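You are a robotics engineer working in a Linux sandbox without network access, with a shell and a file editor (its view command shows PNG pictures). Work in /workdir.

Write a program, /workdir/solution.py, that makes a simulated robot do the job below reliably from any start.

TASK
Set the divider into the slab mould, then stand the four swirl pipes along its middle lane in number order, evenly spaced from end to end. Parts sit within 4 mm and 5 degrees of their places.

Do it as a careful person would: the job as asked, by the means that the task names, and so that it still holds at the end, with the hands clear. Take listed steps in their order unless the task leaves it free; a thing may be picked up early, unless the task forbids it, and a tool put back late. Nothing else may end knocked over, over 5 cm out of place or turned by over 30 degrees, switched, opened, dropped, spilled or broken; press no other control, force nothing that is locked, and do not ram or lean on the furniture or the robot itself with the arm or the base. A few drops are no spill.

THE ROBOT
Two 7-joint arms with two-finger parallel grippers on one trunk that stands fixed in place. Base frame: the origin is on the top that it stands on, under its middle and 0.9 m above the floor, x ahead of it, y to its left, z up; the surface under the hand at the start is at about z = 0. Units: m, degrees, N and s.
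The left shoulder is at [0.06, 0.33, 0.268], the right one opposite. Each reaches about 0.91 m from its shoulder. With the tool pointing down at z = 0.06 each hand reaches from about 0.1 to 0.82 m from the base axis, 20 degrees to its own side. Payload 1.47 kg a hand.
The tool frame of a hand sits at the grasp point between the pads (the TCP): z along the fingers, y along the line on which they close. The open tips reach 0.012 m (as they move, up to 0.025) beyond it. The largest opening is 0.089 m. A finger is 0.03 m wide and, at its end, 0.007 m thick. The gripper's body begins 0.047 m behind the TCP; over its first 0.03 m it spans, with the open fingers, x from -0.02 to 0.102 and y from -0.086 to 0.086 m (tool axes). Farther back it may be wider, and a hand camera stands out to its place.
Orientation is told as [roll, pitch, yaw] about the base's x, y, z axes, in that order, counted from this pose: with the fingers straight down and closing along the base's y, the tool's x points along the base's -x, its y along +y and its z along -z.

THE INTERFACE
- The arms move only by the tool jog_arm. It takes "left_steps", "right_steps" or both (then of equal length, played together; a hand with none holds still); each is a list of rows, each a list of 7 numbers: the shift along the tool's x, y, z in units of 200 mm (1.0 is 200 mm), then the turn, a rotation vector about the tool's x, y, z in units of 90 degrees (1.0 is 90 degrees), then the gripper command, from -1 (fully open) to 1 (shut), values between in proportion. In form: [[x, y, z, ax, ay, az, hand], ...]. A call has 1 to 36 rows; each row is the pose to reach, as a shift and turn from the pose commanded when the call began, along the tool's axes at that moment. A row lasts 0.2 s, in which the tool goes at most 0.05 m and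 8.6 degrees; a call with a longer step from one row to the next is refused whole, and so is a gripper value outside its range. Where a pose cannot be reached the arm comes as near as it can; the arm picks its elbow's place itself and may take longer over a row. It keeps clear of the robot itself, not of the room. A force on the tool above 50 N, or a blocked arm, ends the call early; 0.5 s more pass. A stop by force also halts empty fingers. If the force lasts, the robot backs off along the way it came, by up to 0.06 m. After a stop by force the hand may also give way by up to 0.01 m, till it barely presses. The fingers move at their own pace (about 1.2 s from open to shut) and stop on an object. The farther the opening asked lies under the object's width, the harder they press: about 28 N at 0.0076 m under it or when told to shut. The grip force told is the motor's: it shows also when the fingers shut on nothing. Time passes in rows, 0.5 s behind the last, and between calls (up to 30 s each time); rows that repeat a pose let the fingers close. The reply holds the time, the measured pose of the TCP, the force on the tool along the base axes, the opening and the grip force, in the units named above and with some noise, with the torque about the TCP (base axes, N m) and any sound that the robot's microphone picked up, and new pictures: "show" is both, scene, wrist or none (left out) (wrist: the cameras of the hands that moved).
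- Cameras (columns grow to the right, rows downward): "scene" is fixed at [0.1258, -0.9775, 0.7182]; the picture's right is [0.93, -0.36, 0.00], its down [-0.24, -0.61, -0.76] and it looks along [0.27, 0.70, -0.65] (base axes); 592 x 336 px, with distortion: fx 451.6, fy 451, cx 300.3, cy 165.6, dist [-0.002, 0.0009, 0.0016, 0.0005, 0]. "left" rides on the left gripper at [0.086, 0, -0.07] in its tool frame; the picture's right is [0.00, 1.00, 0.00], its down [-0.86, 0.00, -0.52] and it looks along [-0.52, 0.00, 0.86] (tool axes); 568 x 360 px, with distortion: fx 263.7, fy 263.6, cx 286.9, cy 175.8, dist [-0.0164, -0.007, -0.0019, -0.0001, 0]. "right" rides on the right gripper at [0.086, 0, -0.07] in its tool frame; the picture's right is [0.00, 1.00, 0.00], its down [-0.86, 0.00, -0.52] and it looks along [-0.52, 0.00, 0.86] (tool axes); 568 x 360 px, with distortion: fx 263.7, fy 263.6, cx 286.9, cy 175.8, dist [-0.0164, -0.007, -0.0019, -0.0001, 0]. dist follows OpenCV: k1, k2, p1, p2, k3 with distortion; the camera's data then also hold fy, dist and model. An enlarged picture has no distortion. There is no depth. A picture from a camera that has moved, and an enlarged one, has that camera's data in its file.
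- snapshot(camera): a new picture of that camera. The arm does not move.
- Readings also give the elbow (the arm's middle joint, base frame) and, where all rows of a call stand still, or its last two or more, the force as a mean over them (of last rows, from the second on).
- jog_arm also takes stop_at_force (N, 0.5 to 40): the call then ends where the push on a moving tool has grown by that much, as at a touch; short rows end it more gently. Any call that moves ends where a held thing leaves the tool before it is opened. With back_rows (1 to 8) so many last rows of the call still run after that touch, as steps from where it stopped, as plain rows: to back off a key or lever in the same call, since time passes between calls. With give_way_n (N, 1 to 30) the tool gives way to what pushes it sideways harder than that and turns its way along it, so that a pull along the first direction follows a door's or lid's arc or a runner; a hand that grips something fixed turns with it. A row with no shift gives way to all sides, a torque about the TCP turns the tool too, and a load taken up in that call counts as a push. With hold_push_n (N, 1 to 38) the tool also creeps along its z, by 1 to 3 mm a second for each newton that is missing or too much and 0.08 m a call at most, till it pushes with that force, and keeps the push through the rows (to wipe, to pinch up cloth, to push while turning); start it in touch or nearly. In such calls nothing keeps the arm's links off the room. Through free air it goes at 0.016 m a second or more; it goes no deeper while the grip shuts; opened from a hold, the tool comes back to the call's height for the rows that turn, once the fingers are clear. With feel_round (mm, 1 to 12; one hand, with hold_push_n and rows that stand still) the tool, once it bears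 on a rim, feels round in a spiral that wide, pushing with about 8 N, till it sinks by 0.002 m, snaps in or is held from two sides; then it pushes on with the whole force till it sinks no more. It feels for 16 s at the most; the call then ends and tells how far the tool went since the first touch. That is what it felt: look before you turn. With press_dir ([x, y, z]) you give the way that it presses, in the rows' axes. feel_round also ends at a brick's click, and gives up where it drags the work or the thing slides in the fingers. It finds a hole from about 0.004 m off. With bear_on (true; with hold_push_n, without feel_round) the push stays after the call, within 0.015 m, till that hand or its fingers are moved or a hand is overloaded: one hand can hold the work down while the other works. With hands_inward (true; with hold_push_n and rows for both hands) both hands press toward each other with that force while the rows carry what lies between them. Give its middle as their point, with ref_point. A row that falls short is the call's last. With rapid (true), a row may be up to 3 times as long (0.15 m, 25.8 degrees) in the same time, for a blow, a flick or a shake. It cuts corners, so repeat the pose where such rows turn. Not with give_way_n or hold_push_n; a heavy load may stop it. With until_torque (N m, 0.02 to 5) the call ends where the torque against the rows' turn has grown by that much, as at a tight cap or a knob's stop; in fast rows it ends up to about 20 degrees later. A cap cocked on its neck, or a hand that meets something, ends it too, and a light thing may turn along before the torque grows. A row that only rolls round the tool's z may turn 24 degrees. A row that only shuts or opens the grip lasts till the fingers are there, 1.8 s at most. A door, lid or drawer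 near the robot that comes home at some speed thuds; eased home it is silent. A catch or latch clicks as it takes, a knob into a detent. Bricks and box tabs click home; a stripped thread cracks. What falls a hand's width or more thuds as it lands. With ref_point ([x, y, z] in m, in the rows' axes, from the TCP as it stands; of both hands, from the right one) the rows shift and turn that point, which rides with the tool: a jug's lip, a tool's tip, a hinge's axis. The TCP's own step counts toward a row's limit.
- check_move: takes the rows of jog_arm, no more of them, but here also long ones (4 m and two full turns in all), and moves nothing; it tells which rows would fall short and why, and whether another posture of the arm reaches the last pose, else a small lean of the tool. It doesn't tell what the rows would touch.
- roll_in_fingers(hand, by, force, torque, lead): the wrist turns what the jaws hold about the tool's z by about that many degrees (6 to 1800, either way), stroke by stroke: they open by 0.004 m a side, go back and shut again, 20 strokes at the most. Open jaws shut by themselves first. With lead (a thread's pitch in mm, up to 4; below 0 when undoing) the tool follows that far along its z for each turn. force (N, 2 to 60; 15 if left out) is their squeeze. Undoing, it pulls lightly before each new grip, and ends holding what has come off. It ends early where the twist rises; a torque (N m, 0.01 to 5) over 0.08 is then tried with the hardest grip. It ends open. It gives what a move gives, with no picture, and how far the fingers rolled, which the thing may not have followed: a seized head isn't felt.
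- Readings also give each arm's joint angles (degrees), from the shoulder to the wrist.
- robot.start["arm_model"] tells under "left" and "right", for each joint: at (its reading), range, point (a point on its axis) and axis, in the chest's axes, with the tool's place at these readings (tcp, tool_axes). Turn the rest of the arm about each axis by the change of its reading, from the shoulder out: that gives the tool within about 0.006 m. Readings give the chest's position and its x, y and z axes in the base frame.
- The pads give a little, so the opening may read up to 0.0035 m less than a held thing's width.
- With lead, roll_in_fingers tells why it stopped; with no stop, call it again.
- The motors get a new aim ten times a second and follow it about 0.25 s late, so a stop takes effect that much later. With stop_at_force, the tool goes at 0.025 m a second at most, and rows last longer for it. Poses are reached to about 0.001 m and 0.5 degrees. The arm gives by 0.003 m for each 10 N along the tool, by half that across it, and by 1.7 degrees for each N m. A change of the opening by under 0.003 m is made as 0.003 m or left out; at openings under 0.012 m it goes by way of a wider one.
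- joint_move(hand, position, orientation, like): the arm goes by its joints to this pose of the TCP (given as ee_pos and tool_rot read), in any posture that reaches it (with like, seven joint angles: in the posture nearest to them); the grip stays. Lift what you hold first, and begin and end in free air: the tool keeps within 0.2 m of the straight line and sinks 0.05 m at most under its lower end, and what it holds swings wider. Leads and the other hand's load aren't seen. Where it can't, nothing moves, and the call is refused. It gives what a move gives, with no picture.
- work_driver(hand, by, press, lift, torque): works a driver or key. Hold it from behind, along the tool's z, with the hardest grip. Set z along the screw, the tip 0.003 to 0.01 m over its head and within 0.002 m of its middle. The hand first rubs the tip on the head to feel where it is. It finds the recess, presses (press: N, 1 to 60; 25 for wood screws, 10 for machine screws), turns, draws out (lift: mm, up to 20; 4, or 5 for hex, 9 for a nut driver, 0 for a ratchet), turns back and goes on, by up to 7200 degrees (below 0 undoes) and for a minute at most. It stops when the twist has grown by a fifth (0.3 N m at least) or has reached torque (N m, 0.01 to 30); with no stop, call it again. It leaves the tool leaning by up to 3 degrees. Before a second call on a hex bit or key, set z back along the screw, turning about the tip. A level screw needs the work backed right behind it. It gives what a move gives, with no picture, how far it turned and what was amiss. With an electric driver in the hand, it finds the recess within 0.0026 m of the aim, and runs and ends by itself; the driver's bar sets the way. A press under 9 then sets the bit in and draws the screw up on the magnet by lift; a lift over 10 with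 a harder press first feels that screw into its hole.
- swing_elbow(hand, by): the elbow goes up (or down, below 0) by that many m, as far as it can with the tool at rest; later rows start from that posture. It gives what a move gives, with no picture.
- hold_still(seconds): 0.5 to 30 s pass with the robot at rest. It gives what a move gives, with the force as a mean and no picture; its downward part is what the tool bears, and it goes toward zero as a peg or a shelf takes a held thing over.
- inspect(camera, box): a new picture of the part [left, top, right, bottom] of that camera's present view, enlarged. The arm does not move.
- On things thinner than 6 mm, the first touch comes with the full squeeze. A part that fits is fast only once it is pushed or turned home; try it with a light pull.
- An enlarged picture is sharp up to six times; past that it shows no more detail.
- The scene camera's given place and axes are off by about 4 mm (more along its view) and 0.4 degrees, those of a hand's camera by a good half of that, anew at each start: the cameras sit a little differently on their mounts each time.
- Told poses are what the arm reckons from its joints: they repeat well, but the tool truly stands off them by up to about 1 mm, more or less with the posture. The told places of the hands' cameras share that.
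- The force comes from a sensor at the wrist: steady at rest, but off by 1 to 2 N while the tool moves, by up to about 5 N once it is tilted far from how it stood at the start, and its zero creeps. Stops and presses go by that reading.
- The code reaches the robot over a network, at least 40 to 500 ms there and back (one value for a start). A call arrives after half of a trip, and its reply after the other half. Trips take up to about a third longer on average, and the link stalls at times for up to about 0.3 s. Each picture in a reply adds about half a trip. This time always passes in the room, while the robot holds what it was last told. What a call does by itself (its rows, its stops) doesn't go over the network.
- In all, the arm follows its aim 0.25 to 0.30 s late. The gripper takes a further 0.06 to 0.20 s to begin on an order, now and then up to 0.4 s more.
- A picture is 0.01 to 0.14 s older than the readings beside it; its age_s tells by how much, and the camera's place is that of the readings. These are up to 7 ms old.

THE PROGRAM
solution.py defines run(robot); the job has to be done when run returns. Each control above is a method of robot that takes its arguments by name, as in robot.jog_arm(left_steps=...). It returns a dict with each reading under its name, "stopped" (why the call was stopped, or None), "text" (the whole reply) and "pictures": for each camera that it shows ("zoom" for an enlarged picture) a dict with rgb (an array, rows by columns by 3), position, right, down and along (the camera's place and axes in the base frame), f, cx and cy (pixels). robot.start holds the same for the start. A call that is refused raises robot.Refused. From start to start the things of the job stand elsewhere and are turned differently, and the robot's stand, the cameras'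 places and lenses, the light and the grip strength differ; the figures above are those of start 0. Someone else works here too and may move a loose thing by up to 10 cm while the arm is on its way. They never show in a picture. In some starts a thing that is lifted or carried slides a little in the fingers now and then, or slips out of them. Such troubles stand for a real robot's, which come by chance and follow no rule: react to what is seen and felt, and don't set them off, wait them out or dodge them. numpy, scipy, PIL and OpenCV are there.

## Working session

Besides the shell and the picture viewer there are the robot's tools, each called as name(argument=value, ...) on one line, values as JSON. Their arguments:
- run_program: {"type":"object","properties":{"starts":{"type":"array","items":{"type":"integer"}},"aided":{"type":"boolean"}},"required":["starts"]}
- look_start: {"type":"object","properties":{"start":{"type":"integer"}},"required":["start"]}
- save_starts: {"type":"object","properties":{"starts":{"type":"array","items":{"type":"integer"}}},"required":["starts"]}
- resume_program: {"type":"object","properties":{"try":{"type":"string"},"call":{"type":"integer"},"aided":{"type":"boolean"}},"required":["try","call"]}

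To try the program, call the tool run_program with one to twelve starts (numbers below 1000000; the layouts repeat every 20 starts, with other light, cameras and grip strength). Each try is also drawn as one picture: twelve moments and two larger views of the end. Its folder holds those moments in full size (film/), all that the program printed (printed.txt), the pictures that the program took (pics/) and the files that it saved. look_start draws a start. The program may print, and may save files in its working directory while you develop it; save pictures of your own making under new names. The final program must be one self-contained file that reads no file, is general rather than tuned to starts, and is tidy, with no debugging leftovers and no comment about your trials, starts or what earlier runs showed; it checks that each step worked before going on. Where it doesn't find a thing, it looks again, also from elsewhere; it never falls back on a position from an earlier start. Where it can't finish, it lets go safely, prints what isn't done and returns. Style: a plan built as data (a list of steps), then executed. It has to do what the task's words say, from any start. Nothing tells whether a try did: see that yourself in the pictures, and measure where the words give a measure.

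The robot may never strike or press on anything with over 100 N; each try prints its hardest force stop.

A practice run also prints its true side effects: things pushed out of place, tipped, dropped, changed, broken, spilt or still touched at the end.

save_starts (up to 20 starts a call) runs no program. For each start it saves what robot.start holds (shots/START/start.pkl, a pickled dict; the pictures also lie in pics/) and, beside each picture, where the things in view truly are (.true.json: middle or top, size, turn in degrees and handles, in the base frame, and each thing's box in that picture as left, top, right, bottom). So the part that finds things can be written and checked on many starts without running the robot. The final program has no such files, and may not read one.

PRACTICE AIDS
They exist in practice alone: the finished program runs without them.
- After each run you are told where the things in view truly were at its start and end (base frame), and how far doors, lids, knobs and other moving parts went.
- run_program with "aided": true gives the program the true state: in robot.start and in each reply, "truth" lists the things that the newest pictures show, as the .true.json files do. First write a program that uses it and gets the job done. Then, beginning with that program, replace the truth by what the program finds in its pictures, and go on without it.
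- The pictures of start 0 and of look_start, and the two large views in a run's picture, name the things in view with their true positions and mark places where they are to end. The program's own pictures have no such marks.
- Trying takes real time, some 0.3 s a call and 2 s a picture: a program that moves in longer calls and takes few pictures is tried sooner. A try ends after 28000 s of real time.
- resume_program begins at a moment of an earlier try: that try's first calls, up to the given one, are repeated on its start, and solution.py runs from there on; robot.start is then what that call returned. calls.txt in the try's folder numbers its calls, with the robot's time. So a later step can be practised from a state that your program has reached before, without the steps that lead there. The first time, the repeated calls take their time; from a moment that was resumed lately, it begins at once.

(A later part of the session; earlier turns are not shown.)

run_program(starts=[1,2,3,4,5,6,7,8,9,10,11,19], aided=true)

```text
start 1: the program ran to its end; ended at 1388 s after 935 calls; force stops 0; side effects: none; picture: runs/012_start1/film.png
truly, at the start (base frame, m): mould divider middle [0.522, -0.565, 0.05], turned -90.0 degrees; swirl pipe middle [0.471, -0.38, 0.055], turned -96.0 degrees; swirl pipe middle [0.534, -0.389, 0.055], turned -100.0 degrees; swirl pipe middle [0.597, -0.302, 0.055], turned -87.0 degrees; swirl pipe middle [0.666, -0.304, 0.055], turned 74.0 degrees; spray head middle [0.265, -0.165, 0.149], slid to -0.0 (shut 0.0, open 0.007); slab mould middle [0.315, -0.45, 0.039], turned -90.0 degrees; silicone spatula middle [0.433, 0.092, 0.108], turned 130.0 degrees; alcohol spray middle [0.265, -0.165, 0.067], turned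 -90.0 degrees; lye jug middle [0.46, -0.228, 0.068], turned 110.0 degrees; bamboo swirl stick middle [0.31, -0.665, 0.004], turned -2.0 degrees; mixing bowl middle [0.405, 0.146, 0.076], turned -41.0 degrees; white work mat middle [0.525, 0.155, 0.001], turned -91.0 degrees
truly, at the end (base frame, m): mould divider middle [0.315, -0.451, 0.061], turned -90.0 degrees; swirl pipe middle [0.315, -0.358, 0.066], turned -91.0 degrees; swirl pipe middle [0.315, -0.418, 0.066], turned -90.0 degrees; swirl pipe middle [0.313, -0.461, 0.066], turned -90.0 degrees; swirl pipe middle [0.312, -0.516, 0.066], turned -81.0 degrees; slab mould middle [0.315, -0.45, 0.039], turned -90.0 degrees; bamboo swirl stick middle [0.31, -0.665, 0.004], turned -2.0 degrees; lye jug middle [0.46, -0.228, 0.068], turned 110.0 degrees; spray head middle [0.265, -0.165, 0.149], slid to -0.0 (shut 0.0, open 0.007); alcohol spray middle [0.265, -0.165, 0.067], turned -90.0 degrees; silicone spatula middle [0.433, 0.092, 0.108], turned 130.0 degrees; mixing bowl middle [0.405, 0.146, 0.076], turned -41.0 degrees; white work mat middle [0.525, 0.155, 0.001], turned -91.0 degrees
truly, parts that move: spray head slides from 0 (shut) to 7 (open) mm: -0 at the start, -0 to -0 on the way, -0 at the end; dial turns from 0 (shut) to 355 (open) degrees: 0 at the start, 0 to 0 on the way, 0 at the end
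stand pipe 2 in the middle lane: the pipe is no longer where it was
stand pipe 4 in the middle lane: the pipe does not go into its place
stand pipe 4 in the middle lane: it stands beside its place
stand pipe 4 in the middle lane: the pipe does not go into its place
stand pipe 4 in the middle lane: the pipe does not go into its place
stand pipe 4 in the middle lane: the hand has no room at the fallen pipe
stand pipe 4 in the middle lane: the hand has no room at the fallen pipe
stand pipe 3 in the middle lane: the pipe is no longer where it was
stand pipe 3 in the middle lane: the hand has no room at the fallen pipe
stand pipe 3 in the middle lane: the hand has no room at the fallen pipe
stand pipe 3 in the middle lane: the hand has no room at the fallen pipe
stand pipe 3 in the middle lane: the hand has no room at the fallen pipe
stand pipe 3 in the middle lane: the hand has no room at the fallen pipe
stand pipe 4 in the middle lane: the hand has no room at the fallen pipe
stand pipe 4 in the middle lane: the hand has no room at the fallen pipe
stand pipe 4 in the middle lane: the hand has no room at the fallen pipe
stand pipe 4 in the middle lane: the hand has no room at the fallen pipe
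stand pipe 4 in the middle lane: the hand has no room at the fallen pipe
stand pipe 4 in the middle lane: the hand has no room at the fallen pipe
Not done: stand pipe 3 in the middle lane; stand pipe 4 in the middle lane
clock 1388 cpu 64 calls 935

start 2: the program ran to its end; ended at 1720 s after 1039 calls; force stops 0; side effects: none; picture: runs/012_start2/film.png
truly, at the start (base frame, m): mould divider middle [0.472, -0.565, 0.05], turned -90.0 degrees; swirl pipe middle [0.419, -0.369, 0.055], turned -112.0 degrees; swirl pipe middle [0.487, -0.362, 0.055], turned -93.0 degrees; swirl pipe middle [0.55, -0.246, 0.055], turned -114.0 degrees; swirl pipe middle [0.619, -0.388, 0.055], turned -81.0 degrees; spray head middle [0.215, -0.165, 0.149], slid to -0.0 (shut 0.0, open 0.007); silicone spatula middle [0.383, 0.092, 0.108], turned 130.0 degrees; lye jug middle [0.41, -0.228, 0.068], turned 110.0 degrees; alcohol spray middle [0.215, -0.165, 0.067], turned -90.0 degrees; slab mould middle [0.265, -0.45, 0.039], turned -90.0 degrees; mixing bowl middle [0.355, 0.146, 0.076], turned -41.0 degrees; bamboo swirl stick middle [0.26, -0.665, 0.004], turned -2.0 degrees; white work mat middle [0.475, 0.155, 0.001], turned -91.0 degrees
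truly, at the end (base frame, m): mould divider middle [0.266, -0.45, 0.061], turned -90.0 degrees; swirl pipe middle [0.266, -0.358, 0.066], turned -90.0 degrees; swirl pipe middle [0.266, -0.42, 0.066], turned -90.0 degrees; swirl pipe middle [0.266, -0.479, 0.066], turned -90.0 degrees; swirl pipe middle [0.717, -0.293, 0.021], turned 75.0 degrees; spray head middle [0.215, -0.165, 0.149], slid to -0.0 (shut 0.0, open 0.007); alcohol spray middle [0.215, -0.165, 0.067], turned -90.0 degrees; lye jug middle [0.41, -0.228, 0.068], turned 110.0 degrees; slab mould middle [0.265, -0.45, 0.039], turned -90.0 degrees; silicone spatula middle [0.383, 0.092, 0.108], turned 130.0 degrees; mixing bowl middle [0.355, 0.146, 0.076], turned -41.0 degrees; white work mat middle [0.475, 0.155, 0.001], turned -91.0 degrees
truly, parts that move: spray head slides from 0 (shut) to 7 (open) mm: -0 at the start, -0 to -0 on the way, -0 at the end; dial turns from 0 (shut) to 355 (open) degrees: 0 at the start, 0 to 0 on the way, 0 at the end
stand pipe 1 in the middle lane: it slipped out of the fingers
stand pipe 3 in the middle lane: the pipe is no longer where it was
stand pipe 3 in the middle lane: the pipe is no longer where it was
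stand pipe 3 in the middle lane: the pipe is no longer where it was
stand pipe 3 in the middle lane: the pipe is no longer where it was
stand pipe 3 in the middle lane: the pipe is no longer where it was
stand pipe 3 in the middle lane: the pipe is no longer where it was
stand pipe 4 in the middle lane: the pipe does not go into its place
stand pipe 4 in the middle lane: the pipe does not go into its place
stand pipe 4 in the middle lane: the pipe is no longer where it was
stand pipe 4 in the middle lane: it is not to be found
stand pipe 4 in the middle lane: the pipe is no longer where it was
stand pipe 4 in the middle lane: the pipe is no longer where it was
stand pipe 3 in the middle lane: it is not to be found
stand pipe 3 in the middle lane: it is not to be found
stand pipe 3 in the middle lane: it is not to be found
stand pipe 4 in the middle lane: the pipe is no longer where it was
stand pipe 4 in the middle lane: the pipe is no longer where it was
stand pipe 4 in the middle lane: the pipe is no longer where it was
stand pipe 4 in the middle lane: the pipe is no longer where it was
stand pipe 4 in the middle lane: the pipe is no longer where it was
stand pipe 4 in the middle lane: the pipe is no longer where it was
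stand pipe 4 in the middle lane: the pipe is no longer where it was
stand pipe 4 in the middle lane: the pipe is no longer where it was
stand pipe 4 in the middle lane: the pipe is no longer where it was
stand pipe 4 in the middle lane: the pipe is no longer where it was
stand pipe 4 in the middle lane: the pipe is no longer where it was
stand pipe 4 in the middle lane: the pipe is no longer where it was
Not done: stand pipe 4 in the middle lane
clock 1720 cpu 56 calls 1039

start 3: the program ran to its end; ended at 1216 s after 737 calls; force stops 0; side effects: none; picture: runs/012_start3/film.png
truly, at the start (base frame, m): mould divider middle [0.472, -0.615, 0.05], turned -90.0 degrees; swirl pipe middle [0.415, -0.422, 0.055], turned -69.0 degrees; swirl pipe middle [0.51, -0.443, 0.055], turned -89.0 degrees; swirl pipe middle [0.553, -0.362, 0.055], turned -165.0 degrees; swirl pipe middle [0.576, -0.287, 0.055], turned -20.0 degrees; silicone spatula middle [0.383, 0.042, 0.108], turned 130.0 degrees; spray head middle [0.215, -0.215, 0.149], slid to -0.0 (shut 0.0, open 0.007); mixing bowl middle [0.355, 0.096, 0.076], turned -41.0 degrees; lye jug middle [0.41, -0.278, 0.068], turned 110.0 degrees; alcohol spray middle [0.215, -0.215, 0.067], turned -90.0 degrees; white work mat middle [0.475, 0.105, 0.001], turned -91.0 degrees; slab mould middle [0.265, -0.5, 0.039], turned -90.0 degrees; fragrance jar middle [0.622, 0.14, 0.046], turned -78.0 degrees; bamboo swirl stick middle [0.26, -0.715, 0.004], turned -2.0 degrees; jar lid middle [0.65, -0.285, 0.007], turned -90.0 degrees
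truly, at the end (base frame, m): mould divider middle [0.265, -0.5, 0.061], turned -91.0 degrees; swirl pipe middle [0.266, -0.407, 0.066], turned -92.0 degrees; swirl pipe middle [0.265, -0.47, 0.066], turned -91.0 degrees; swirl pipe middle [0.264, -0.524, 0.066], turned -116.0 degrees; swirl pipe middle [0.238, -0.596, 0.124], turned -37.0 degrees; slab mould middle [0.265, -0.5, 0.039], turned -90.0 degrees; bamboo swirl stick middle [0.26, -0.715, 0.004], turned -2.0 degrees; lye jug middle [0.41, -0.278, 0.068], turned 110.0 degrees; spray head middle [0.215, -0.215, 0.149], slid to -0.0 (shut 0.0, open 0.007); alcohol spray middle [0.215, -0.215, 0.067], turned -90.0 degrees; silicone spatula middle [0.383, 0.042, 0.108], turned 130.0 degrees; mixing bowl middle [0.355, 0.096, 0.076], turned -41.0 degrees; gold-taped pouring jug middle [0.23, 0.436, 0.058], turned -12.0 degrees; cup of gold colourant middle [0.362, 0.423, 0.029], turned -90.0 degrees; white work mat middle [0.475, 0.105, 0.001], turned -91.0 degrees
truly, parts that move: spray head slides from 0 (shut) to 7 (open) mm: -0 at the start, -0 to -0 on the way, -0 at the end; dial turns from 0 (shut) to 355 (open) degrees: 0 at the start, 0 to 0 on the way, 0 at the end
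stand pipe 4 in the middle lane: it stands beside its place
stand pipe 4 in the middle lane: the pipe does not go into its place
stand pipe 4 in the middle lane: the hand has no room at the fallen pipe
stand pipe 4 in the middle lane: the pipe does not go into its place
stand pipe 4 in the middle lane: the hand has no room at the fallen pipe
stand pipe 4 in the middle lane: the hand has no room at the fallen pipe
stand pipe 3 in the middle lane: the pipe is no longer where it was
stand pipe 3 in the middle lane: the hand has no room at the fallen pipe
stand pipe 3 in the middle lane: the hand has no room at the fallen pipe
stand pipe 3 in the middle lane: the hand has no room at the fallen pipe
stand pipe 3 in the middle lane: the hand has no room at the fallen pipe
stand pipe 3 in the middle lane: the hand has no room at the fallen pipe
stand pipe 4 in the middle lane: the hand has no room at the fallen pipe
stand pipe 4 in the middle lane: the hand has no room at the fallen pipe
stand pipe 4 in the middle lane: the hand has no room at the fallen pipe
stand pipe 4 in the middle lane: the hand has no room at the fallen pipe
stand pipe 4 in the middle lane: the hand has no room at the fallen pipe
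stand pipe 4 in the middle lane: the hand has no room at the fallen pipe
Not done: stand pipe 3 in the middle lane; stand pipe 4 in the middle lane
clock 1216 cpu 52 calls 737

start 4: the program ran to its end; ended at 620 s after 523 calls; force stops 0; side effects: none; picture: runs/012_start4/film.png
truly, at the start (base frame, m): mould divider middle [0.472, -0.565, 0.05], turned -90.0 degrees; swirl pipe middle [0.41, -0.397, 0.055], turned -74.0 degrees; swirl pipe middle [0.505, -0.382, 0.055], turned -102.0 degrees; swirl pipe middle [0.561, -0.293, 0.055], turned 72.0 degrees; swirl pipe middle [0.692, -0.396, 0.055], turned 138.0 degrees; silicone spatula middle [0.383, 0.092, 0.108], turned 130.0 degrees; spray head middle [0.215, -0.165, 0.149], slid to -0.0 (shut 0.0, open 0.007); lye jug middle [0.41, -0.228, 0.068], turned 110.0 degrees; mixing bowl middle [0.355, 0.146, 0.076], turned -41.0 degrees; alcohol spray middle [0.215, -0.165, 0.067], turned -90.0 degrees; slab mould middle [0.265, -0.45, 0.039], turned -90.0 degrees; white work mat middle [0.474, 0.155, 0.001], turned -90.0 degrees; fragrance jar middle [0.622, 0.19, 0.046], turned -78.0 degrees
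truly, at the end (base frame, m): mould divider middle [0.266, -0.45, 0.061], turned -90.0 degrees; swirl pipe middle [0.266, -0.359, 0.066], turned -92.0 degrees; swirl pipe middle [0.266, -0.42, 0.066], turned -90.0 degrees; swirl pipe middle [0.266, -0.481, 0.066], turned -88.0 degrees; swirl pipe middle [0.265, -0.543, 0.066], turned -90.0 degrees; slab mould middle [0.265, -0.45, 0.039], turned -90.0 degrees; spray head middle [0.215, -0.165, 0.149], slid to -0.0 (shut 0.0, open 0.007); bamboo swirl stick middle [0.26, -0.665, 0.004], turned -2.0 degrees; lye jug middle [0.41, -0.228, 0.068], turned 110.0 degrees; silicone spatula middle [0.383, 0.092, 0.108], turned 130.0 degrees; alcohol spray middle [0.215, -0.165, 0.067], turned -90.0 degrees; mixing bowl middle [0.355, 0.146, 0.076], turned -41.0 degrees; white work mat middle [0.474, 0.155, 0.001], turned -90.0 degrees
truly, parts that move: spray head slides from 0 (shut) to 7 (open) mm: -0 at the start, -0 to -0 on the way, -0 at the end; dial turns from 0 (shut) to 355 (open) degrees: 0 at the start, 0 to 0 on the way, 0 at the end
stand pipe 4 in the middle lane: it slipped out of the fingers
stand pipe 4 in the middle lane: it slipped out of the fingers
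stand pipe 4 in the middle lane: the pipe does not go into its place
stand pipe 4 in the middle lane: the pipe does not go into its place
Done.
clock 620 cpu 32 calls 523

start 5: the program ran to its end; ended at 1047 s after 616 calls; force stops 0; side effects: none; picture: runs/012_start5/film.png
truly, at the start (base frame, m): mould divider middle [0.472, -0.565, 0.05], turned -90.0 degrees; swirl pipe middle [0.414, -0.391, 0.055], turned -83.0 degrees; swirl pipe middle [0.538, -0.384, 0.055], turned -89.0 degrees; swirl pipe middle [0.558, -0.294, 0.055], turned 83.0 degrees; swirl pipe middle [0.709, -0.376, 0.055], turned 3.0 degrees; spray head middle [0.215, -0.165, 0.149], slid to -0.0 (shut 0.0, open 0.007); silicone spatula middle [0.383, 0.092, 0.108], turned 130.0 degrees; slab mould middle [0.265, -0.45, 0.039], turned -90.0 degrees; lye jug middle [0.41, -0.228, 0.068], turned 110.0 degrees; alcohol spray middle [0.215, -0.165, 0.067], turned -90.0 degrees; mixing bowl middle [0.355, 0.146, 0.076], turned -41.0 degrees; bamboo swirl stick middle [0.26, -0.665, 0.004], turned -2.0 degrees; mould lid middle [0.678, -0.585, 0.016], turned -90.0 degrees; white work mat middle [0.474, 0.155, 0.001], turned -90.0 degrees; jar lid middle [0.65, -0.235, 0.007], turned -90.0 degrees; dial middle [0.735, -0.245, 0.048], turned to 0.0 degrees (shut 0.0, open 355.0)
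truly, at the end (base frame, m): mould divider middle [0.265, -0.449, 0.061], turned -90.0 degrees; swirl pipe middle [0.266, -0.356, 0.066], turned -92.0 degrees; swirl pipe middle [0.266, -0.417, 0.066], turned -90.0 degrees; swirl pipe middle [0.266, -0.478, 0.066], turned -91.0 degrees; swirl pipe middle [0.268, -0.525, 0.066], turned -91.0 degrees; spray head middle [0.215, -0.165, 0.149], slid to -0.0 (shut 0.0, open 0.007); alcohol spray middle [0.215, -0.165, 0.067], turned -90.0 degrees; lye jug middle [0.41, -0.228, 0.068], turned 110.0 degrees; slab mould middle [0.265, -0.45, 0.039], turned -90.0 degrees; silicone spatula middle [0.383, 0.092, 0.108], turned 130.0 degrees; mixing bowl middle [0.355, 0.146, 0.076], turned -41.0 degrees; white work mat middle [0.474, 0.155, 0.001], turned -90.0 degrees
truly, parts that move: spray head slides from 0 (shut) to 7 (open) mm: -0 at the start, -0 to -0 on the way, -0 at the end; dial turns from 0 (shut) to 355 (open) degrees: 0 at the start, 0 to 0 on the way, 0 at the end
stand pipe 4 in the middle lane: it stands beside its place
stand pipe 4 in the middle lane: the pipe is no longer where it was
stand pipe 4 in the middle lane: the pipe is no longer where it was
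stand pipe 4 in the middle lane: the pipe is no longer where it was
stand pipe 4 in the middle lane: the pipe is no longer where it was
stand pipe 4 in the middle lane: the pipe is no longer where it was
stand pipe 4 in the middle lane: the pipe is no longer where it was
stand pipe 4 in the middle lane: the pipe is no longer where it was
stand pipe 4 in the middle lane: the pipe is no longer where it was
stand pipe 4 in the middle lane: the pipe is no longer where it was
stand pipe 4 in the middle lane: the pipe is no longer where it was
stand pipe 4 in the middle lane: the pipe is no longer where it was
stand pipe 4 in the middle lane: the pipe is no longer where it was
stand pipe 4 in the middle lane: the pipe is no longer where it was
Not done: stand pipe 4 in the middle lane
clock 1047 cpu 38 calls 616

start 6: the program ran to its end; ended at 505 s after 351 calls; force stops 0; side effects: none; picture: runs/012_start6/film.png
truly, at the start (base frame, m): mould divider middle [0.522, -0.565, 0.05], turned -90.0 degrees; swirl pipe middle [0.468, -0.382, 0.055], turned -105.0 degrees; swirl pipe middle [0.537, -0.362, 0.055], turned -93.0 degrees; swirl pipe middle [0.612, -0.298, 0.055], turned -97.0 degrees; swirl pipe middle [0.704, -0.38, 0.055], turned 129.0 degrees; spray head middle [0.265, -0.165, 0.149], slid to -0.0 (shut 0.0, open 0.007); silicone spatula middle [0.433, 0.092, 0.108], turned 130.0 degrees; alcohol spray middle [0.265, -0.165, 0.067], turned -90.0 degrees; lye jug middle [0.46, -0.228, 0.068], turned 110.0 degrees; mixing bowl middle [0.405, 0.146, 0.076], turned -41.0 degrees; slab mould middle [0.315, -0.45, 0.039], turned -90.0 degrees; white work mat middle [0.524, 0.155, 0.001], turned -90.0 degrees; bamboo swirl stick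 middle [0.31, -0.665, 0.004], turned -2.0 degrees
truly, at the end (base frame, m): mould divider middle [0.316, -0.449, 0.061], turned -90.0 degrees; swirl pipe middle [0.315, -0.358, 0.066], turned -90.0 degrees; swirl pipe middle [0.316, -0.42, 0.066], turned -91.0 degrees; swirl pipe middle [0.315, -0.48, 0.066], turned -91.0 degrees; swirl pipe middle [-0.019, -0.435, 0.021], turned 127.0 degrees; slab mould middle [0.315, -0.45, 0.039], turned -90.0 degrees; spray head middle [0.265, -0.165, 0.149], slid to -0.0 (shut 0.0, open 0.007); bamboo swirl stick middle [0.312, -0.644, 0.004], turned -3.0 degrees; lye jug middle [0.46, -0.228, 0.068], turned 110.0 degrees; silicone spatula middle [0.433, 0.092, 0.108], turned 130.0 degrees; alcohol spray middle [0.265, -0.165, 0.067], turned -90.0 degrees; mixing bowl middle [0.405, 0.146, 0.076], turned -41.0 degrees; white work mat middle [0.524, 0.155, 0.001], turned -90.0 degrees
truly, parts that move: spray head slides from 0 (shut) to 7 (open) mm: -0 at the start, -0 to -0 on the way, -0 at the end; dial turns from 0 (shut) to 355 (open) degrees: 0 at the start, 0 to 0 on the way, 0 at the end
stand pipe 4 in the middle lane: it stands beside its place
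stand pipe 4 in the middle lane: the pipe does not go into its place
stand pipe 4 in the middle lane: the hand has no room at the fallen pipe
stand pipe 4 in the middle lane: the hand has no room at the fallen pipe
stand pipe 4 in the middle lane: the hand has no room at the fallen pipe
stand pipe 4 in the middle lane: the hand has no room at the fallen pipe
stand pipe 4 in the middle lane: the hand has no room at the fallen pipe
stand pipe 4 in the middle lane: the hand has no room at the fallen pipe
stand pipe 4 in the middle lane: the hand has no room at the fallen pipe
stand pipe 4 in the middle lane: the hand has no room at the fallen pipe
stand pipe 4 in the middle lane: the hand has no room at the fallen pipe
stand pipe 4 in the middle lane: the hand has no room at the fallen pipe
Not done: stand pipe 4 in the middle lane
clock 505 cpu 29 calls 351

start 7: the program ran to its end; ended at 293 s after 196 calls; force stops 0; side effects: none; picture: runs/012_start7/film.png
truly, at the start (base frame, m): mould divider middle [0.472, -0.565, 0.05], turned -90.0 degrees; swirl pipe middle [0.424, -0.382, 0.055], turned -92.0 degrees; swirl pipe middle [0.498, -0.401, 0.055], turned -84.0 degrees; swirl pipe middle [0.559, -0.242, 0.055], turned -61.0 degrees; swirl pipe middle [0.711, -0.373, 0.055], turned -153.0 degrees; silicone spatula middle [0.383, 0.092, 0.108], turned 130.0 degrees; slab mould middle [0.265, -0.45, 0.039], turned -90.0 degrees; spray head middle [0.215, -0.165, 0.149], slid to -0.0 (shut 0.0, open 0.007); lye jug middle [0.41, -0.228, 0.068], turned 110.0 degrees; mixing bowl middle [0.355, 0.146, 0.076], turned -41.0 degrees; bamboo swirl stick middle [0.26, -0.665, 0.004], turned -2.0 degrees; white work mat middle [0.475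, 0.155, 0.001], turned -91.0 degrees; alcohol spray middle [0.215, -0.165, 0.067], turned -90.0 degrees; fragrance jar middle [0.622, 0.19, 0.046], turned -78.0 degrees; mould lid middle [0.678, -0.585, 0.016], turned -90.0 degrees; jar lid middle [0.65, -0.235, 0.007], turned -90.0 degrees
truly, at the end (base frame, m): mould divider middle [0.265, -0.449, 0.061], turned -90.0 degrees; swirl pipe middle [0.265, -0.356, 0.066], turned -92.0 degrees; swirl pipe middle [0.265, -0.417, 0.066], turned -91.0 degrees; swirl pipe middle [0.266, -0.479, 0.066], turned -91.0 degrees; swirl pipe middle [0.266, -0.54, 0.066], turned -106.0 degrees; slab mould middle [0.265, -0.45, 0.039], turned -90.0 degrees; spray head middle [0.215, -0.165, 0.149], slid to -0.0 (shut 0.0, open 0.007); bamboo swirl stick middle [0.26, -0.665, 0.004], turned -2.0 degrees; lye jug middle [0.41, -0.228, 0.068], turned 110.0 degrees; silicone spatula middle [0.383, 0.092, 0.108], turned 130.0 degrees; alcohol spray middle [0.215, -0.165, 0.067], turned -90.0 degrees; mixing bowl middle [0.355, 0.146, 0.076], turned -41.0 degrees; white work mat middle [0.475, 0.155, 0.001], turned -91.0 degrees
truly, parts that move: spray head slides from 0 (shut) to 7 (open) mm: -0 at the start, -0 to -0 on the way, -0 at the end; dial turns from 0 (shut) to 355 (open) degrees: 0 at the start, 0 to 0 on the way, 0 at the end
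Done.
clock 292 cpu 10 calls 196

start 8: the program ran to its end; ended at 1553 s after 1065 calls; force stops 0; side effects: none; picture: runs/012_start8/film.png
truly, at the start (base frame, m): mould divider middle [0.472, -0.565, 0.05], turned -90.0 degrees; swirl pipe middle [0.42, -0.355, 0.055], turned -97.0 degrees; swirl pipe middle [0.487, -0.398, 0.055], turned -87.0 degrees; swirl pipe middle [0.547, -0.294, 0.055], turned -55.0 degrees; swirl pipe middle [0.663, -0.361, 0.055], turned 25.0 degrees; spray head middle [0.215, -0.165, 0.149], slid to -0.0 (shut 0.0, open 0.007); silicone spatula middle [0.383, 0.092, 0.108], turned 130.0 degrees; alcohol spray middle [0.215, -0.165, 0.067], turned -90.0 degrees; mixing bowl middle [0.355, 0.146, 0.076], turned -41.0 degrees; slab mould middle [0.265, -0.45, 0.039], turned -90.0 degrees; lye jug middle [0.41, -0.228, 0.068], turned 110.0 degrees; bamboo swirl stick middle [0.26, -0.665, 0.004], turned -2.0 degrees; white work mat middle [0.475, 0.155, 0.001], turned -91.0 degrees
truly, at the end (base frame, m): mould divider middle [0.266, -0.449, 0.061], turned -90.0 degrees; swirl pipe middle [0.267, -0.357, 0.066], turned -91.0 degrees; swirl pipe middle [0.266, -0.418, 0.066], turned -91.0 degrees; swirl pipe middle [0.266, -0.481, 0.066], turned -91.0 degrees; swirl pipe middle [0.236, -0.547, 0.125], turned -29.0 degrees; spray head middle [0.215, -0.165, 0.149], slid to -0.0 (shut 0.0, open 0.007); alcohol spray middle [0.215, -0.165, 0.067], turned -90.0 degrees; silicone spatula middle [0.383, 0.092, 0.108], turned 130.0 degrees; lye jug middle [0.41, -0.228, 0.068], turned 110.0 degrees; mixing bowl middle [0.355, 0.146, 0.076], turned -41.0 degrees; slab mould middle [0.265, -0.45, 0.039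], turned -90.0 degrees; white work mat middle [0.475, 0.155, 0.001], turned -91.0 degrees; cup of gold colourant middle [0.362, 0.473, 0.029], turned -90.0 degrees; gold-taped pouring jug middle [0.23, 0.486, 0.058], turned -12.0 degrees
truly, parts that move: spray head slides from 0 (shut) to 7 (open) mm: -0 at the start, -0 to -0 on the way, -0 at the end; dial turns from 0 (shut) to 355 (open) degrees: 0 at the start, 0 to 0 on the way, 0 at the end
set the divider into the mould: it slipped out of the fingers
stand pipe 4 in the middle lane: it is not seen standing in the lane
stand pipe 4 in the middle lane: the pipe does not go into its place
stand pipe 4 in the middle lane: the pipe is no longer where it was
stand pipe 4 in the middle lane: it is not to be found
stand pipe 4 in the middle lane: it is not to be found
stand pipe 4 in the middle lane: it is not to be found
stand pipe 3 in the middle lane: it is not seen standing in the lane
stand pipe 3 in the middle lane: it is not to be found
stand pipe 3 in the middle lane: it is not to be found
stand pipe 3 in the middle lane: it is not to be found
stand pipe 3 in the middle lane: it is not to be found
stand pipe 3 in the middle lane: it is not to be found
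stand pipe 4 in the middle lane: it is not to be found
stand pipe 4 in the middle lane: it is not to be found
stand pipe 4 in the middle lane: it is not to be found
stand pipe 4 in the middle lane: it is not to be found
stand pipe 4 in the middle lane: it is not to be found
stand pipe 4 in the middle lane: it is not to be found
Not done: stand pipe 3 in the middle lane; stand pipe 4 in the middle lane
clock 1553 cpu 77 calls 1065

start 9: the program ran to its end; ended at 752 s after 634 calls; force stops 0; side effects: none; picture: runs/012_start9/film.png
truly, at the start (base frame, m): mould divider middle [0.472, -0.565, 0.05], turned -90.0 degrees; swirl pipe middle [0.419, -0.349, 0.055], turned -96.0 degrees; swirl pipe middle [0.486, -0.394, 0.055], turned -93.0 degrees; swirl pipe middle [0.555, -0.336, 0.055], turned -67.0 degrees; swirl pipe middle [0.653, -0.362, 0.055], turned 52.0 degrees; silicone spatula middle [0.383, 0.092, 0.108], turned 130.0 degrees; mixing bowl middle [0.355, 0.146, 0.076], turned -41.0 degrees; lye jug middle [0.41, -0.228, 0.068], turned 110.0 degrees; spray head middle [0.215, -0.165, 0.149], slid to -0.0 (shut 0.0, open 0.007); white work mat middle [0.474, 0.155, 0.001], turned -90.0 degrees; slab mould middle [0.265, -0.45, 0.039], turned -90.0 degrees; fragrance jar middle [0.622, 0.19, 0.046], turned -78.0 degrees; alcohol spray middle [0.215, -0.165, 0.067], turned -90.0 degrees; jar lid middle [0.65, -0.235, 0.007], turned -90.0 degrees; bamboo swirl stick middle [0.26, -0.665, 0.004], turned -2.0 degrees; dial middle [0.735, -0.245, 0.048], turned to 0.0 degrees (shut 0.0, open 355.0)
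truly, at the end (base frame, m): mould divider middle [0.265, -0.449, 0.061], turned -90.0 degrees; swirl pipe middle [0.267, -0.357, 0.066], turned -91.0 degrees; swirl pipe middle [0.267, -0.418, 0.066], turned -90.0 degrees; swirl pipe middle [0.266, -0.479, 0.066], turned -90.0 degrees; swirl pipe middle [0.265, -0.541, 0.066], turned -81.0 degrees; slab mould middle [0.265, -0.45, 0.039], turned -90.0 degrees; spray head middle [0.215, -0.165, 0.149], slid to -0.0 (shut 0.0, open 0.007); bamboo swirl stick middle [0.26, -0.665, 0.004], turned -2.0 degrees; lye jug middle [0.41, -0.228, 0.068], turned 110.0 degrees; silicone spatula middle [0.383, 0.092, 0.108], turned 130.0 degrees; alcohol spray middle [0.215, -0.165, 0.067], turned -90.0 degrees; mixing bowl middle [0.355, 0.146, 0.076], turned -41.0 degrees; white work mat middle [0.474, 0.155, 0.001], turned -90.0 degrees
truly, parts that move: spray head slides from 0 (shut) to 7 (open) mm: -0 at the start, -0 to -0 on the way, -0 at the end; dial turns from 0 (shut) to 355 (open) degrees: 0 at the start, 0 to 0 on the way, 0 at the end
set the divider into the mould: it slipped out of the fingers
stand pipe 4 in the middle lane: it is not seen standing in the lane
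stand pipe 4 in the middle lane: it is not seen standing in the lane
stand pipe 3 in the middle lane: it stands beside its place
Done.
clock 752 cpu 40 calls 634

start 10: the program ran to its end; ended at 848 s after 457 calls; force stops 0; side effects: none; picture: runs/012_start10/film.png
truly, at the start (base frame, m): mould divider middle [0.472, -0.565, 0.05], turned -90.0 degrees; swirl pipe middle [0.426, -0.375, 0.055], turned -92.0 degrees; swirl pipe middle [0.487, -0.362, 0.055], turned -93.0 degrees; swirl pipe middle [0.562, -0.304, 0.055], turned -103.0 degrees; swirl pipe middle [0.58, -0.214, 0.055], turned -140.0 degrees; silicone spatula middle [0.383, 0.092, 0.108], turned 130.0 degrees; lye jug middle [0.41, -0.228, 0.068], turned 110.0 degrees; mixing bowl middle [0.355, 0.146, 0.076], turned -41.0 degrees; spray head middle [0.215, -0.165, 0.149], slid to -0.0 (shut 0.0, open 0.007); white work mat middle [0.475, 0.155, 0.001], turned -91.0 degrees; fragrance jar middle [0.622, 0.19, 0.046], turned -78.0 degrees; alcohol spray middle [0.215, -0.165, 0.067], turned -90.0 degrees; slab mould middle [0.265, -0.45, 0.039], turned -90.0 degrees; jar lid middle [0.65, -0.235, 0.007], turned -90.0 degrees; bamboo swirl stick middle [0.26, -0.665, 0.004], turned -2.0 degrees; dial middle [0.735, -0.245, 0.048], turned to 0.0 degrees (shut 0.0, open 355.0)
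truly, at the end (base frame, m): mould divider middle [0.265, -0.45, 0.061], turned -90.0 degrees; swirl pipe middle [0.266, -0.358, 0.066], turned -92.0 degrees; swirl pipe middle [0.265, -0.418, 0.066], turned -91.0 degrees; swirl pipe middle [0.265, -0.48, 0.066], turned -91.0 degrees; swirl pipe middle [0.265, -0.53, 0.066], turned -96.0 degrees; spray head middle [0.215, -0.165, 0.149], slid to -0.0 (shut 0.0, open 0.007); alcohol spray middle [0.215, -0.165, 0.067], turned -90.0 degrees; lye jug middle [0.41, -0.228, 0.068], turned 110.0 degrees; silicone spatula middle [0.383, 0.092, 0.108], turned 130.0 degrees; slab mould middle [0.265, -0.45, 0.039], turned -90.0 degrees; mixing bowl middle [0.355, 0.146, 0.076], turned -41.0 degrees; white work mat middle [0.475, 0.155, 0.001], turned -91.0 degrees
truly, parts that move: spray head slides from 0 (shut) to 7 (open) mm: -0 at the start, -0 to -0 on the way, -0 at the end; dial turns from 0 (shut) to 355 (open) degrees: 0 at the start, 0 to 0 on the way, 0 at the end
stand pipe 4 in the middle lane: it stands beside its place
stand pipe 4 in the middle lane: it is not seen standing in the lane
stand pipe 4 in the middle lane: the pipe is no longer where it was
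stand pipe 4 in the middle lane: the pipe is no longer where it was
stand pipe 4 in the middle lane: the pipe is no longer where it was
stand pipe 4 in the middle lane: the pipe is no longer where it was
stand pipe 4 in the middle lane: the pipe is no longer where it was
stand pipe 4 in the middle lane: the pipe is no longer where it was
stand pipe 4 in the middle lane: the pipe is no longer where it was
stand pipe 4 in the middle lane: the pipe is no longer where it was
stand pipe 4 in the middle lane: the pipe is no longer where it was
stand pipe 4 in the middle lane: the pipe is no longer where it was
Not done: stand pipe 4 in the middle lane
clock 847 cpu 25 calls 457

start 11: the program ran to its end; ended at 1188 s after 1018 calls; force stops 0; side effects: none; picture: runs/012_start11/film.png
truly, at the start (base frame, m): mould divider middle [0.522, -0.615, 0.05], turned -90.0 degrees; swirl pipe middle [0.348, -0.298, 0.055], turned -73.0 degrees; swirl pipe middle [0.463, -0.439, 0.055], turned -92.0 degrees; swirl pipe middle [0.625, -0.432, 0.055], turned -80.0 degrees; swirl pipe middle [0.615, -0.258, 0.055], turned 133.0 degrees; silicone spatula middle [0.433, 0.042, 0.108], turned 130.0 degrees; spray head middle [0.265, -0.215, 0.149], slid to -0.0 (shut 0.0, open 0.007); slab mould middle [0.315, -0.5, 0.039], turned -90.0 degrees; mixing bowl middle [0.405, 0.096, 0.076], turned -41.0 degrees; alcohol spray middle [0.265, -0.215, 0.067], turned -90.0 degrees; lye jug middle [0.46, -0.278, 0.068], turned 110.0 degrees; bamboo swirl stick middle [0.31, -0.715, 0.004], turned -2.0 degrees; white work mat middle [0.525, 0.105, 0.001], turned -91.0 degrees; fragrance jar middle [0.672, 0.14, 0.046], turned -78.0 degrees
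truly, at the end (base frame, m): mould divider middle [0.314, -0.499, 0.061], turned -90.0 degrees; swirl pipe middle [0.315, -0.408, 0.066], turned -90.0 degrees; swirl pipe middle [0.315, -0.468, 0.066], turned -91.0 degrees; swirl pipe middle [0.384, -0.507, 0.032], turned -179.0 degrees; swirl pipe middle [0.312, -0.582, 0.066], turned -89.0 degrees; bamboo swirl stick middle [0.31, -0.715, 0.004], turned -2.0 degrees; slab mould middle [0.315, -0.5, 0.039], turned -90.0 degrees; silicone spatula middle [0.433, 0.042, 0.108], turned 130.0 degrees; mixing bowl middle [0.405, 0.096, 0.076], turned -41.0 degrees; cup of gold colourant middle [0.412, 0.423, 0.029], turned -90.0 degrees; lye jug middle [0.46, -0.278, 0.068], turned 110.0 degrees
truly, parts that move: spray head slides from 0 (shut) to 7 (open) mm: -0 at the start, -0 to -0 on the way, -0 at the end; dial turns from 0 (shut) to 355 (open) degrees: 0 at the start, 0 to 0 on the way, 0 at the end
stand pipe 4 in the middle lane: it stands beside its place
stand pipe 4 in the middle lane: it stands beside its place
stand pipe 4 in the middle lane: the pipe is no longer where it was
stand pipe 4 in the middle lane: the hand has no room at the fallen pipe
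stand pipe 4 in the middle lane: the hand has no room at the fallen pipe
stand pipe 4 in the middle lane: the hand has no room at the fallen pipe
stand pipe 4 in the middle lane: it is not seen standing in the lane
stand pipe 3 in the middle lane: the pipe is no longer where it was
stand pipe 3 in the middle lane: the divider is no longer where it was
stand pipe 3 in the middle lane: the divider is no longer where it was
stand pipe 3 in the middle lane: the hand has no room at the fallen pipe
stand pipe 3 in the middle lane: the hand has no room at the fallen pipe
stand pipe 3 in the middle lane: the hand has no room at the fallen pipe
stand pipe 4 in the middle lane: it is not seen standing in the lane
stand pipe 4 in the middle lane: it stands beside its place
stand pipe 4 in the middle lane: it is not seen standing in the lane
stand pipe 4 in the middle lane: the hand has no room at the fallen pipe
stand pipe 4 in the middle lane: the hand has no room at the fallen pipe
stand pipe 4 in the middle lane: the hand has no room at the fallen pipe
Not done: stand pipe 3 in the middle lane; stand pipe 4 in the middle lane
clock 1188 cpu 80 calls 1018

start 19: the program ran to its end; ended at 696 s after 423 calls; force stops 0; side effects: none; picture: runs/012_start19/film.png
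truly, at the start (base frame, m): mould divider middle [0.472, -0.565, 0.05], turned -90.0 degrees; swirl pipe middle [0.3, -0.245, 0.055], turned -63.0 degrees; swirl pipe middle [0.434, -0.372, 0.055], turned -79.0 degrees; swirl pipe middle [0.522, -0.396, 0.055], turned -108.0 degrees; swirl pipe middle [0.578, -0.28, 0.055], turned -1.0 degrees; silicone spatula middle [0.383, 0.092, 0.108], turned 130.0 degrees; slab mould middle [0.265, -0.45, 0.039], turned -90.0 degrees; mixing bowl middle [0.355, 0.146, 0.076], turned -41.0 degrees; lye jug middle [0.41, -0.228, 0.068], turned 110.0 degrees; spray head middle [0.215, -0.165, 0.149], slid to -0.0 (shut 0.0, open 0.007); white work mat middle [0.475, 0.155, 0.001], turned -91.0 degrees; bamboo swirl stick middle [0.26, -0.665, 0.004], turned -2.0 degrees; fragrance jar middle [0.622, 0.19, 0.046], turned -78.0 degrees; alcohol spray middle [0.215, -0.165, 0.067], turned -90.0 degrees; mould lid middle [0.678, -0.585, 0.016], turned -90.0 degrees; jar lid middle [0.65, -0.235, 0.007], turned -90.0 degrees
truly, at the end (base frame, m): mould divider middle [0.266, -0.45, 0.061], turned -90.0 degrees; swirl pipe middle [0.266, -0.358, 0.066], turned -45.0 degrees; swirl pipe middle [0.266, -0.419, 0.066], turned -90.0 degrees; swirl pipe middle [0.266, -0.481, 0.066], turned -91.0 degrees; swirl pipe middle [0.578, -0.28, 0.055], turned -1.0 degrees; spray head middle [0.215, -0.165, 0.149], slid to -0.0 (shut 0.0, open 0.007); alcohol spray middle [0.215, -0.165, 0.067], turned -90.0 degrees; lye jug middle [0.41, -0.228, 0.068], turned 110.0 degrees; slab mould middle [0.265, -0.45, 0.039], turned -90.0 degrees; silicone spatula middle [0.383, 0.092, 0.108], turned 130.0 degrees; mixing bowl middle [0.355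, 0.146, 0.076], turned -41.0 degrees; white work mat middle [0.475, 0.155, 0.001], turned -91.0 degrees
truly, parts that move: spray head slides from 0 (shut) to 7 (open) mm: -0 at the start, -0 to -0 on the way, -0 at the end; dial turns from 0 (shut) to 355 (open) degrees: 0 at the start, 0 to 0 on the way, 0 at the end
stand pipe 1 in the middle lane: the hand touched something on its way down
stand pipe 4 in the middle lane: the pipe is no longer where it was
stand pipe 4 in the middle lane: the pipe is no longer where it was
stand pipe 4 in the middle lane: the pipe is no longer where it was
stand pipe 4 in the middle lane: the pipe is no longer where it was
stand pipe 4 in the middle lane: the pipe is no longer where it was
stand pipe 4 in the middle lane: the pipe is no longer where it was
stand pipe 4 in the middle lane: the pipe is no longer where it was
stand pipe 4 in the middle lane: the pipe is no longer where it was
stand pipe 4 in the middle lane: the pipe is no longer where it was
stand pipe 4 in the middle lane: the pipe is no longer where it was
stand pipe 4 in the middle lane: the pipe is no longer where it was
stand pipe 4 in the middle lane: the pipe is no longer where it was
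Not done: stand pipe 4 in the middle lane
clock 696 cpu 25 calls 423
```

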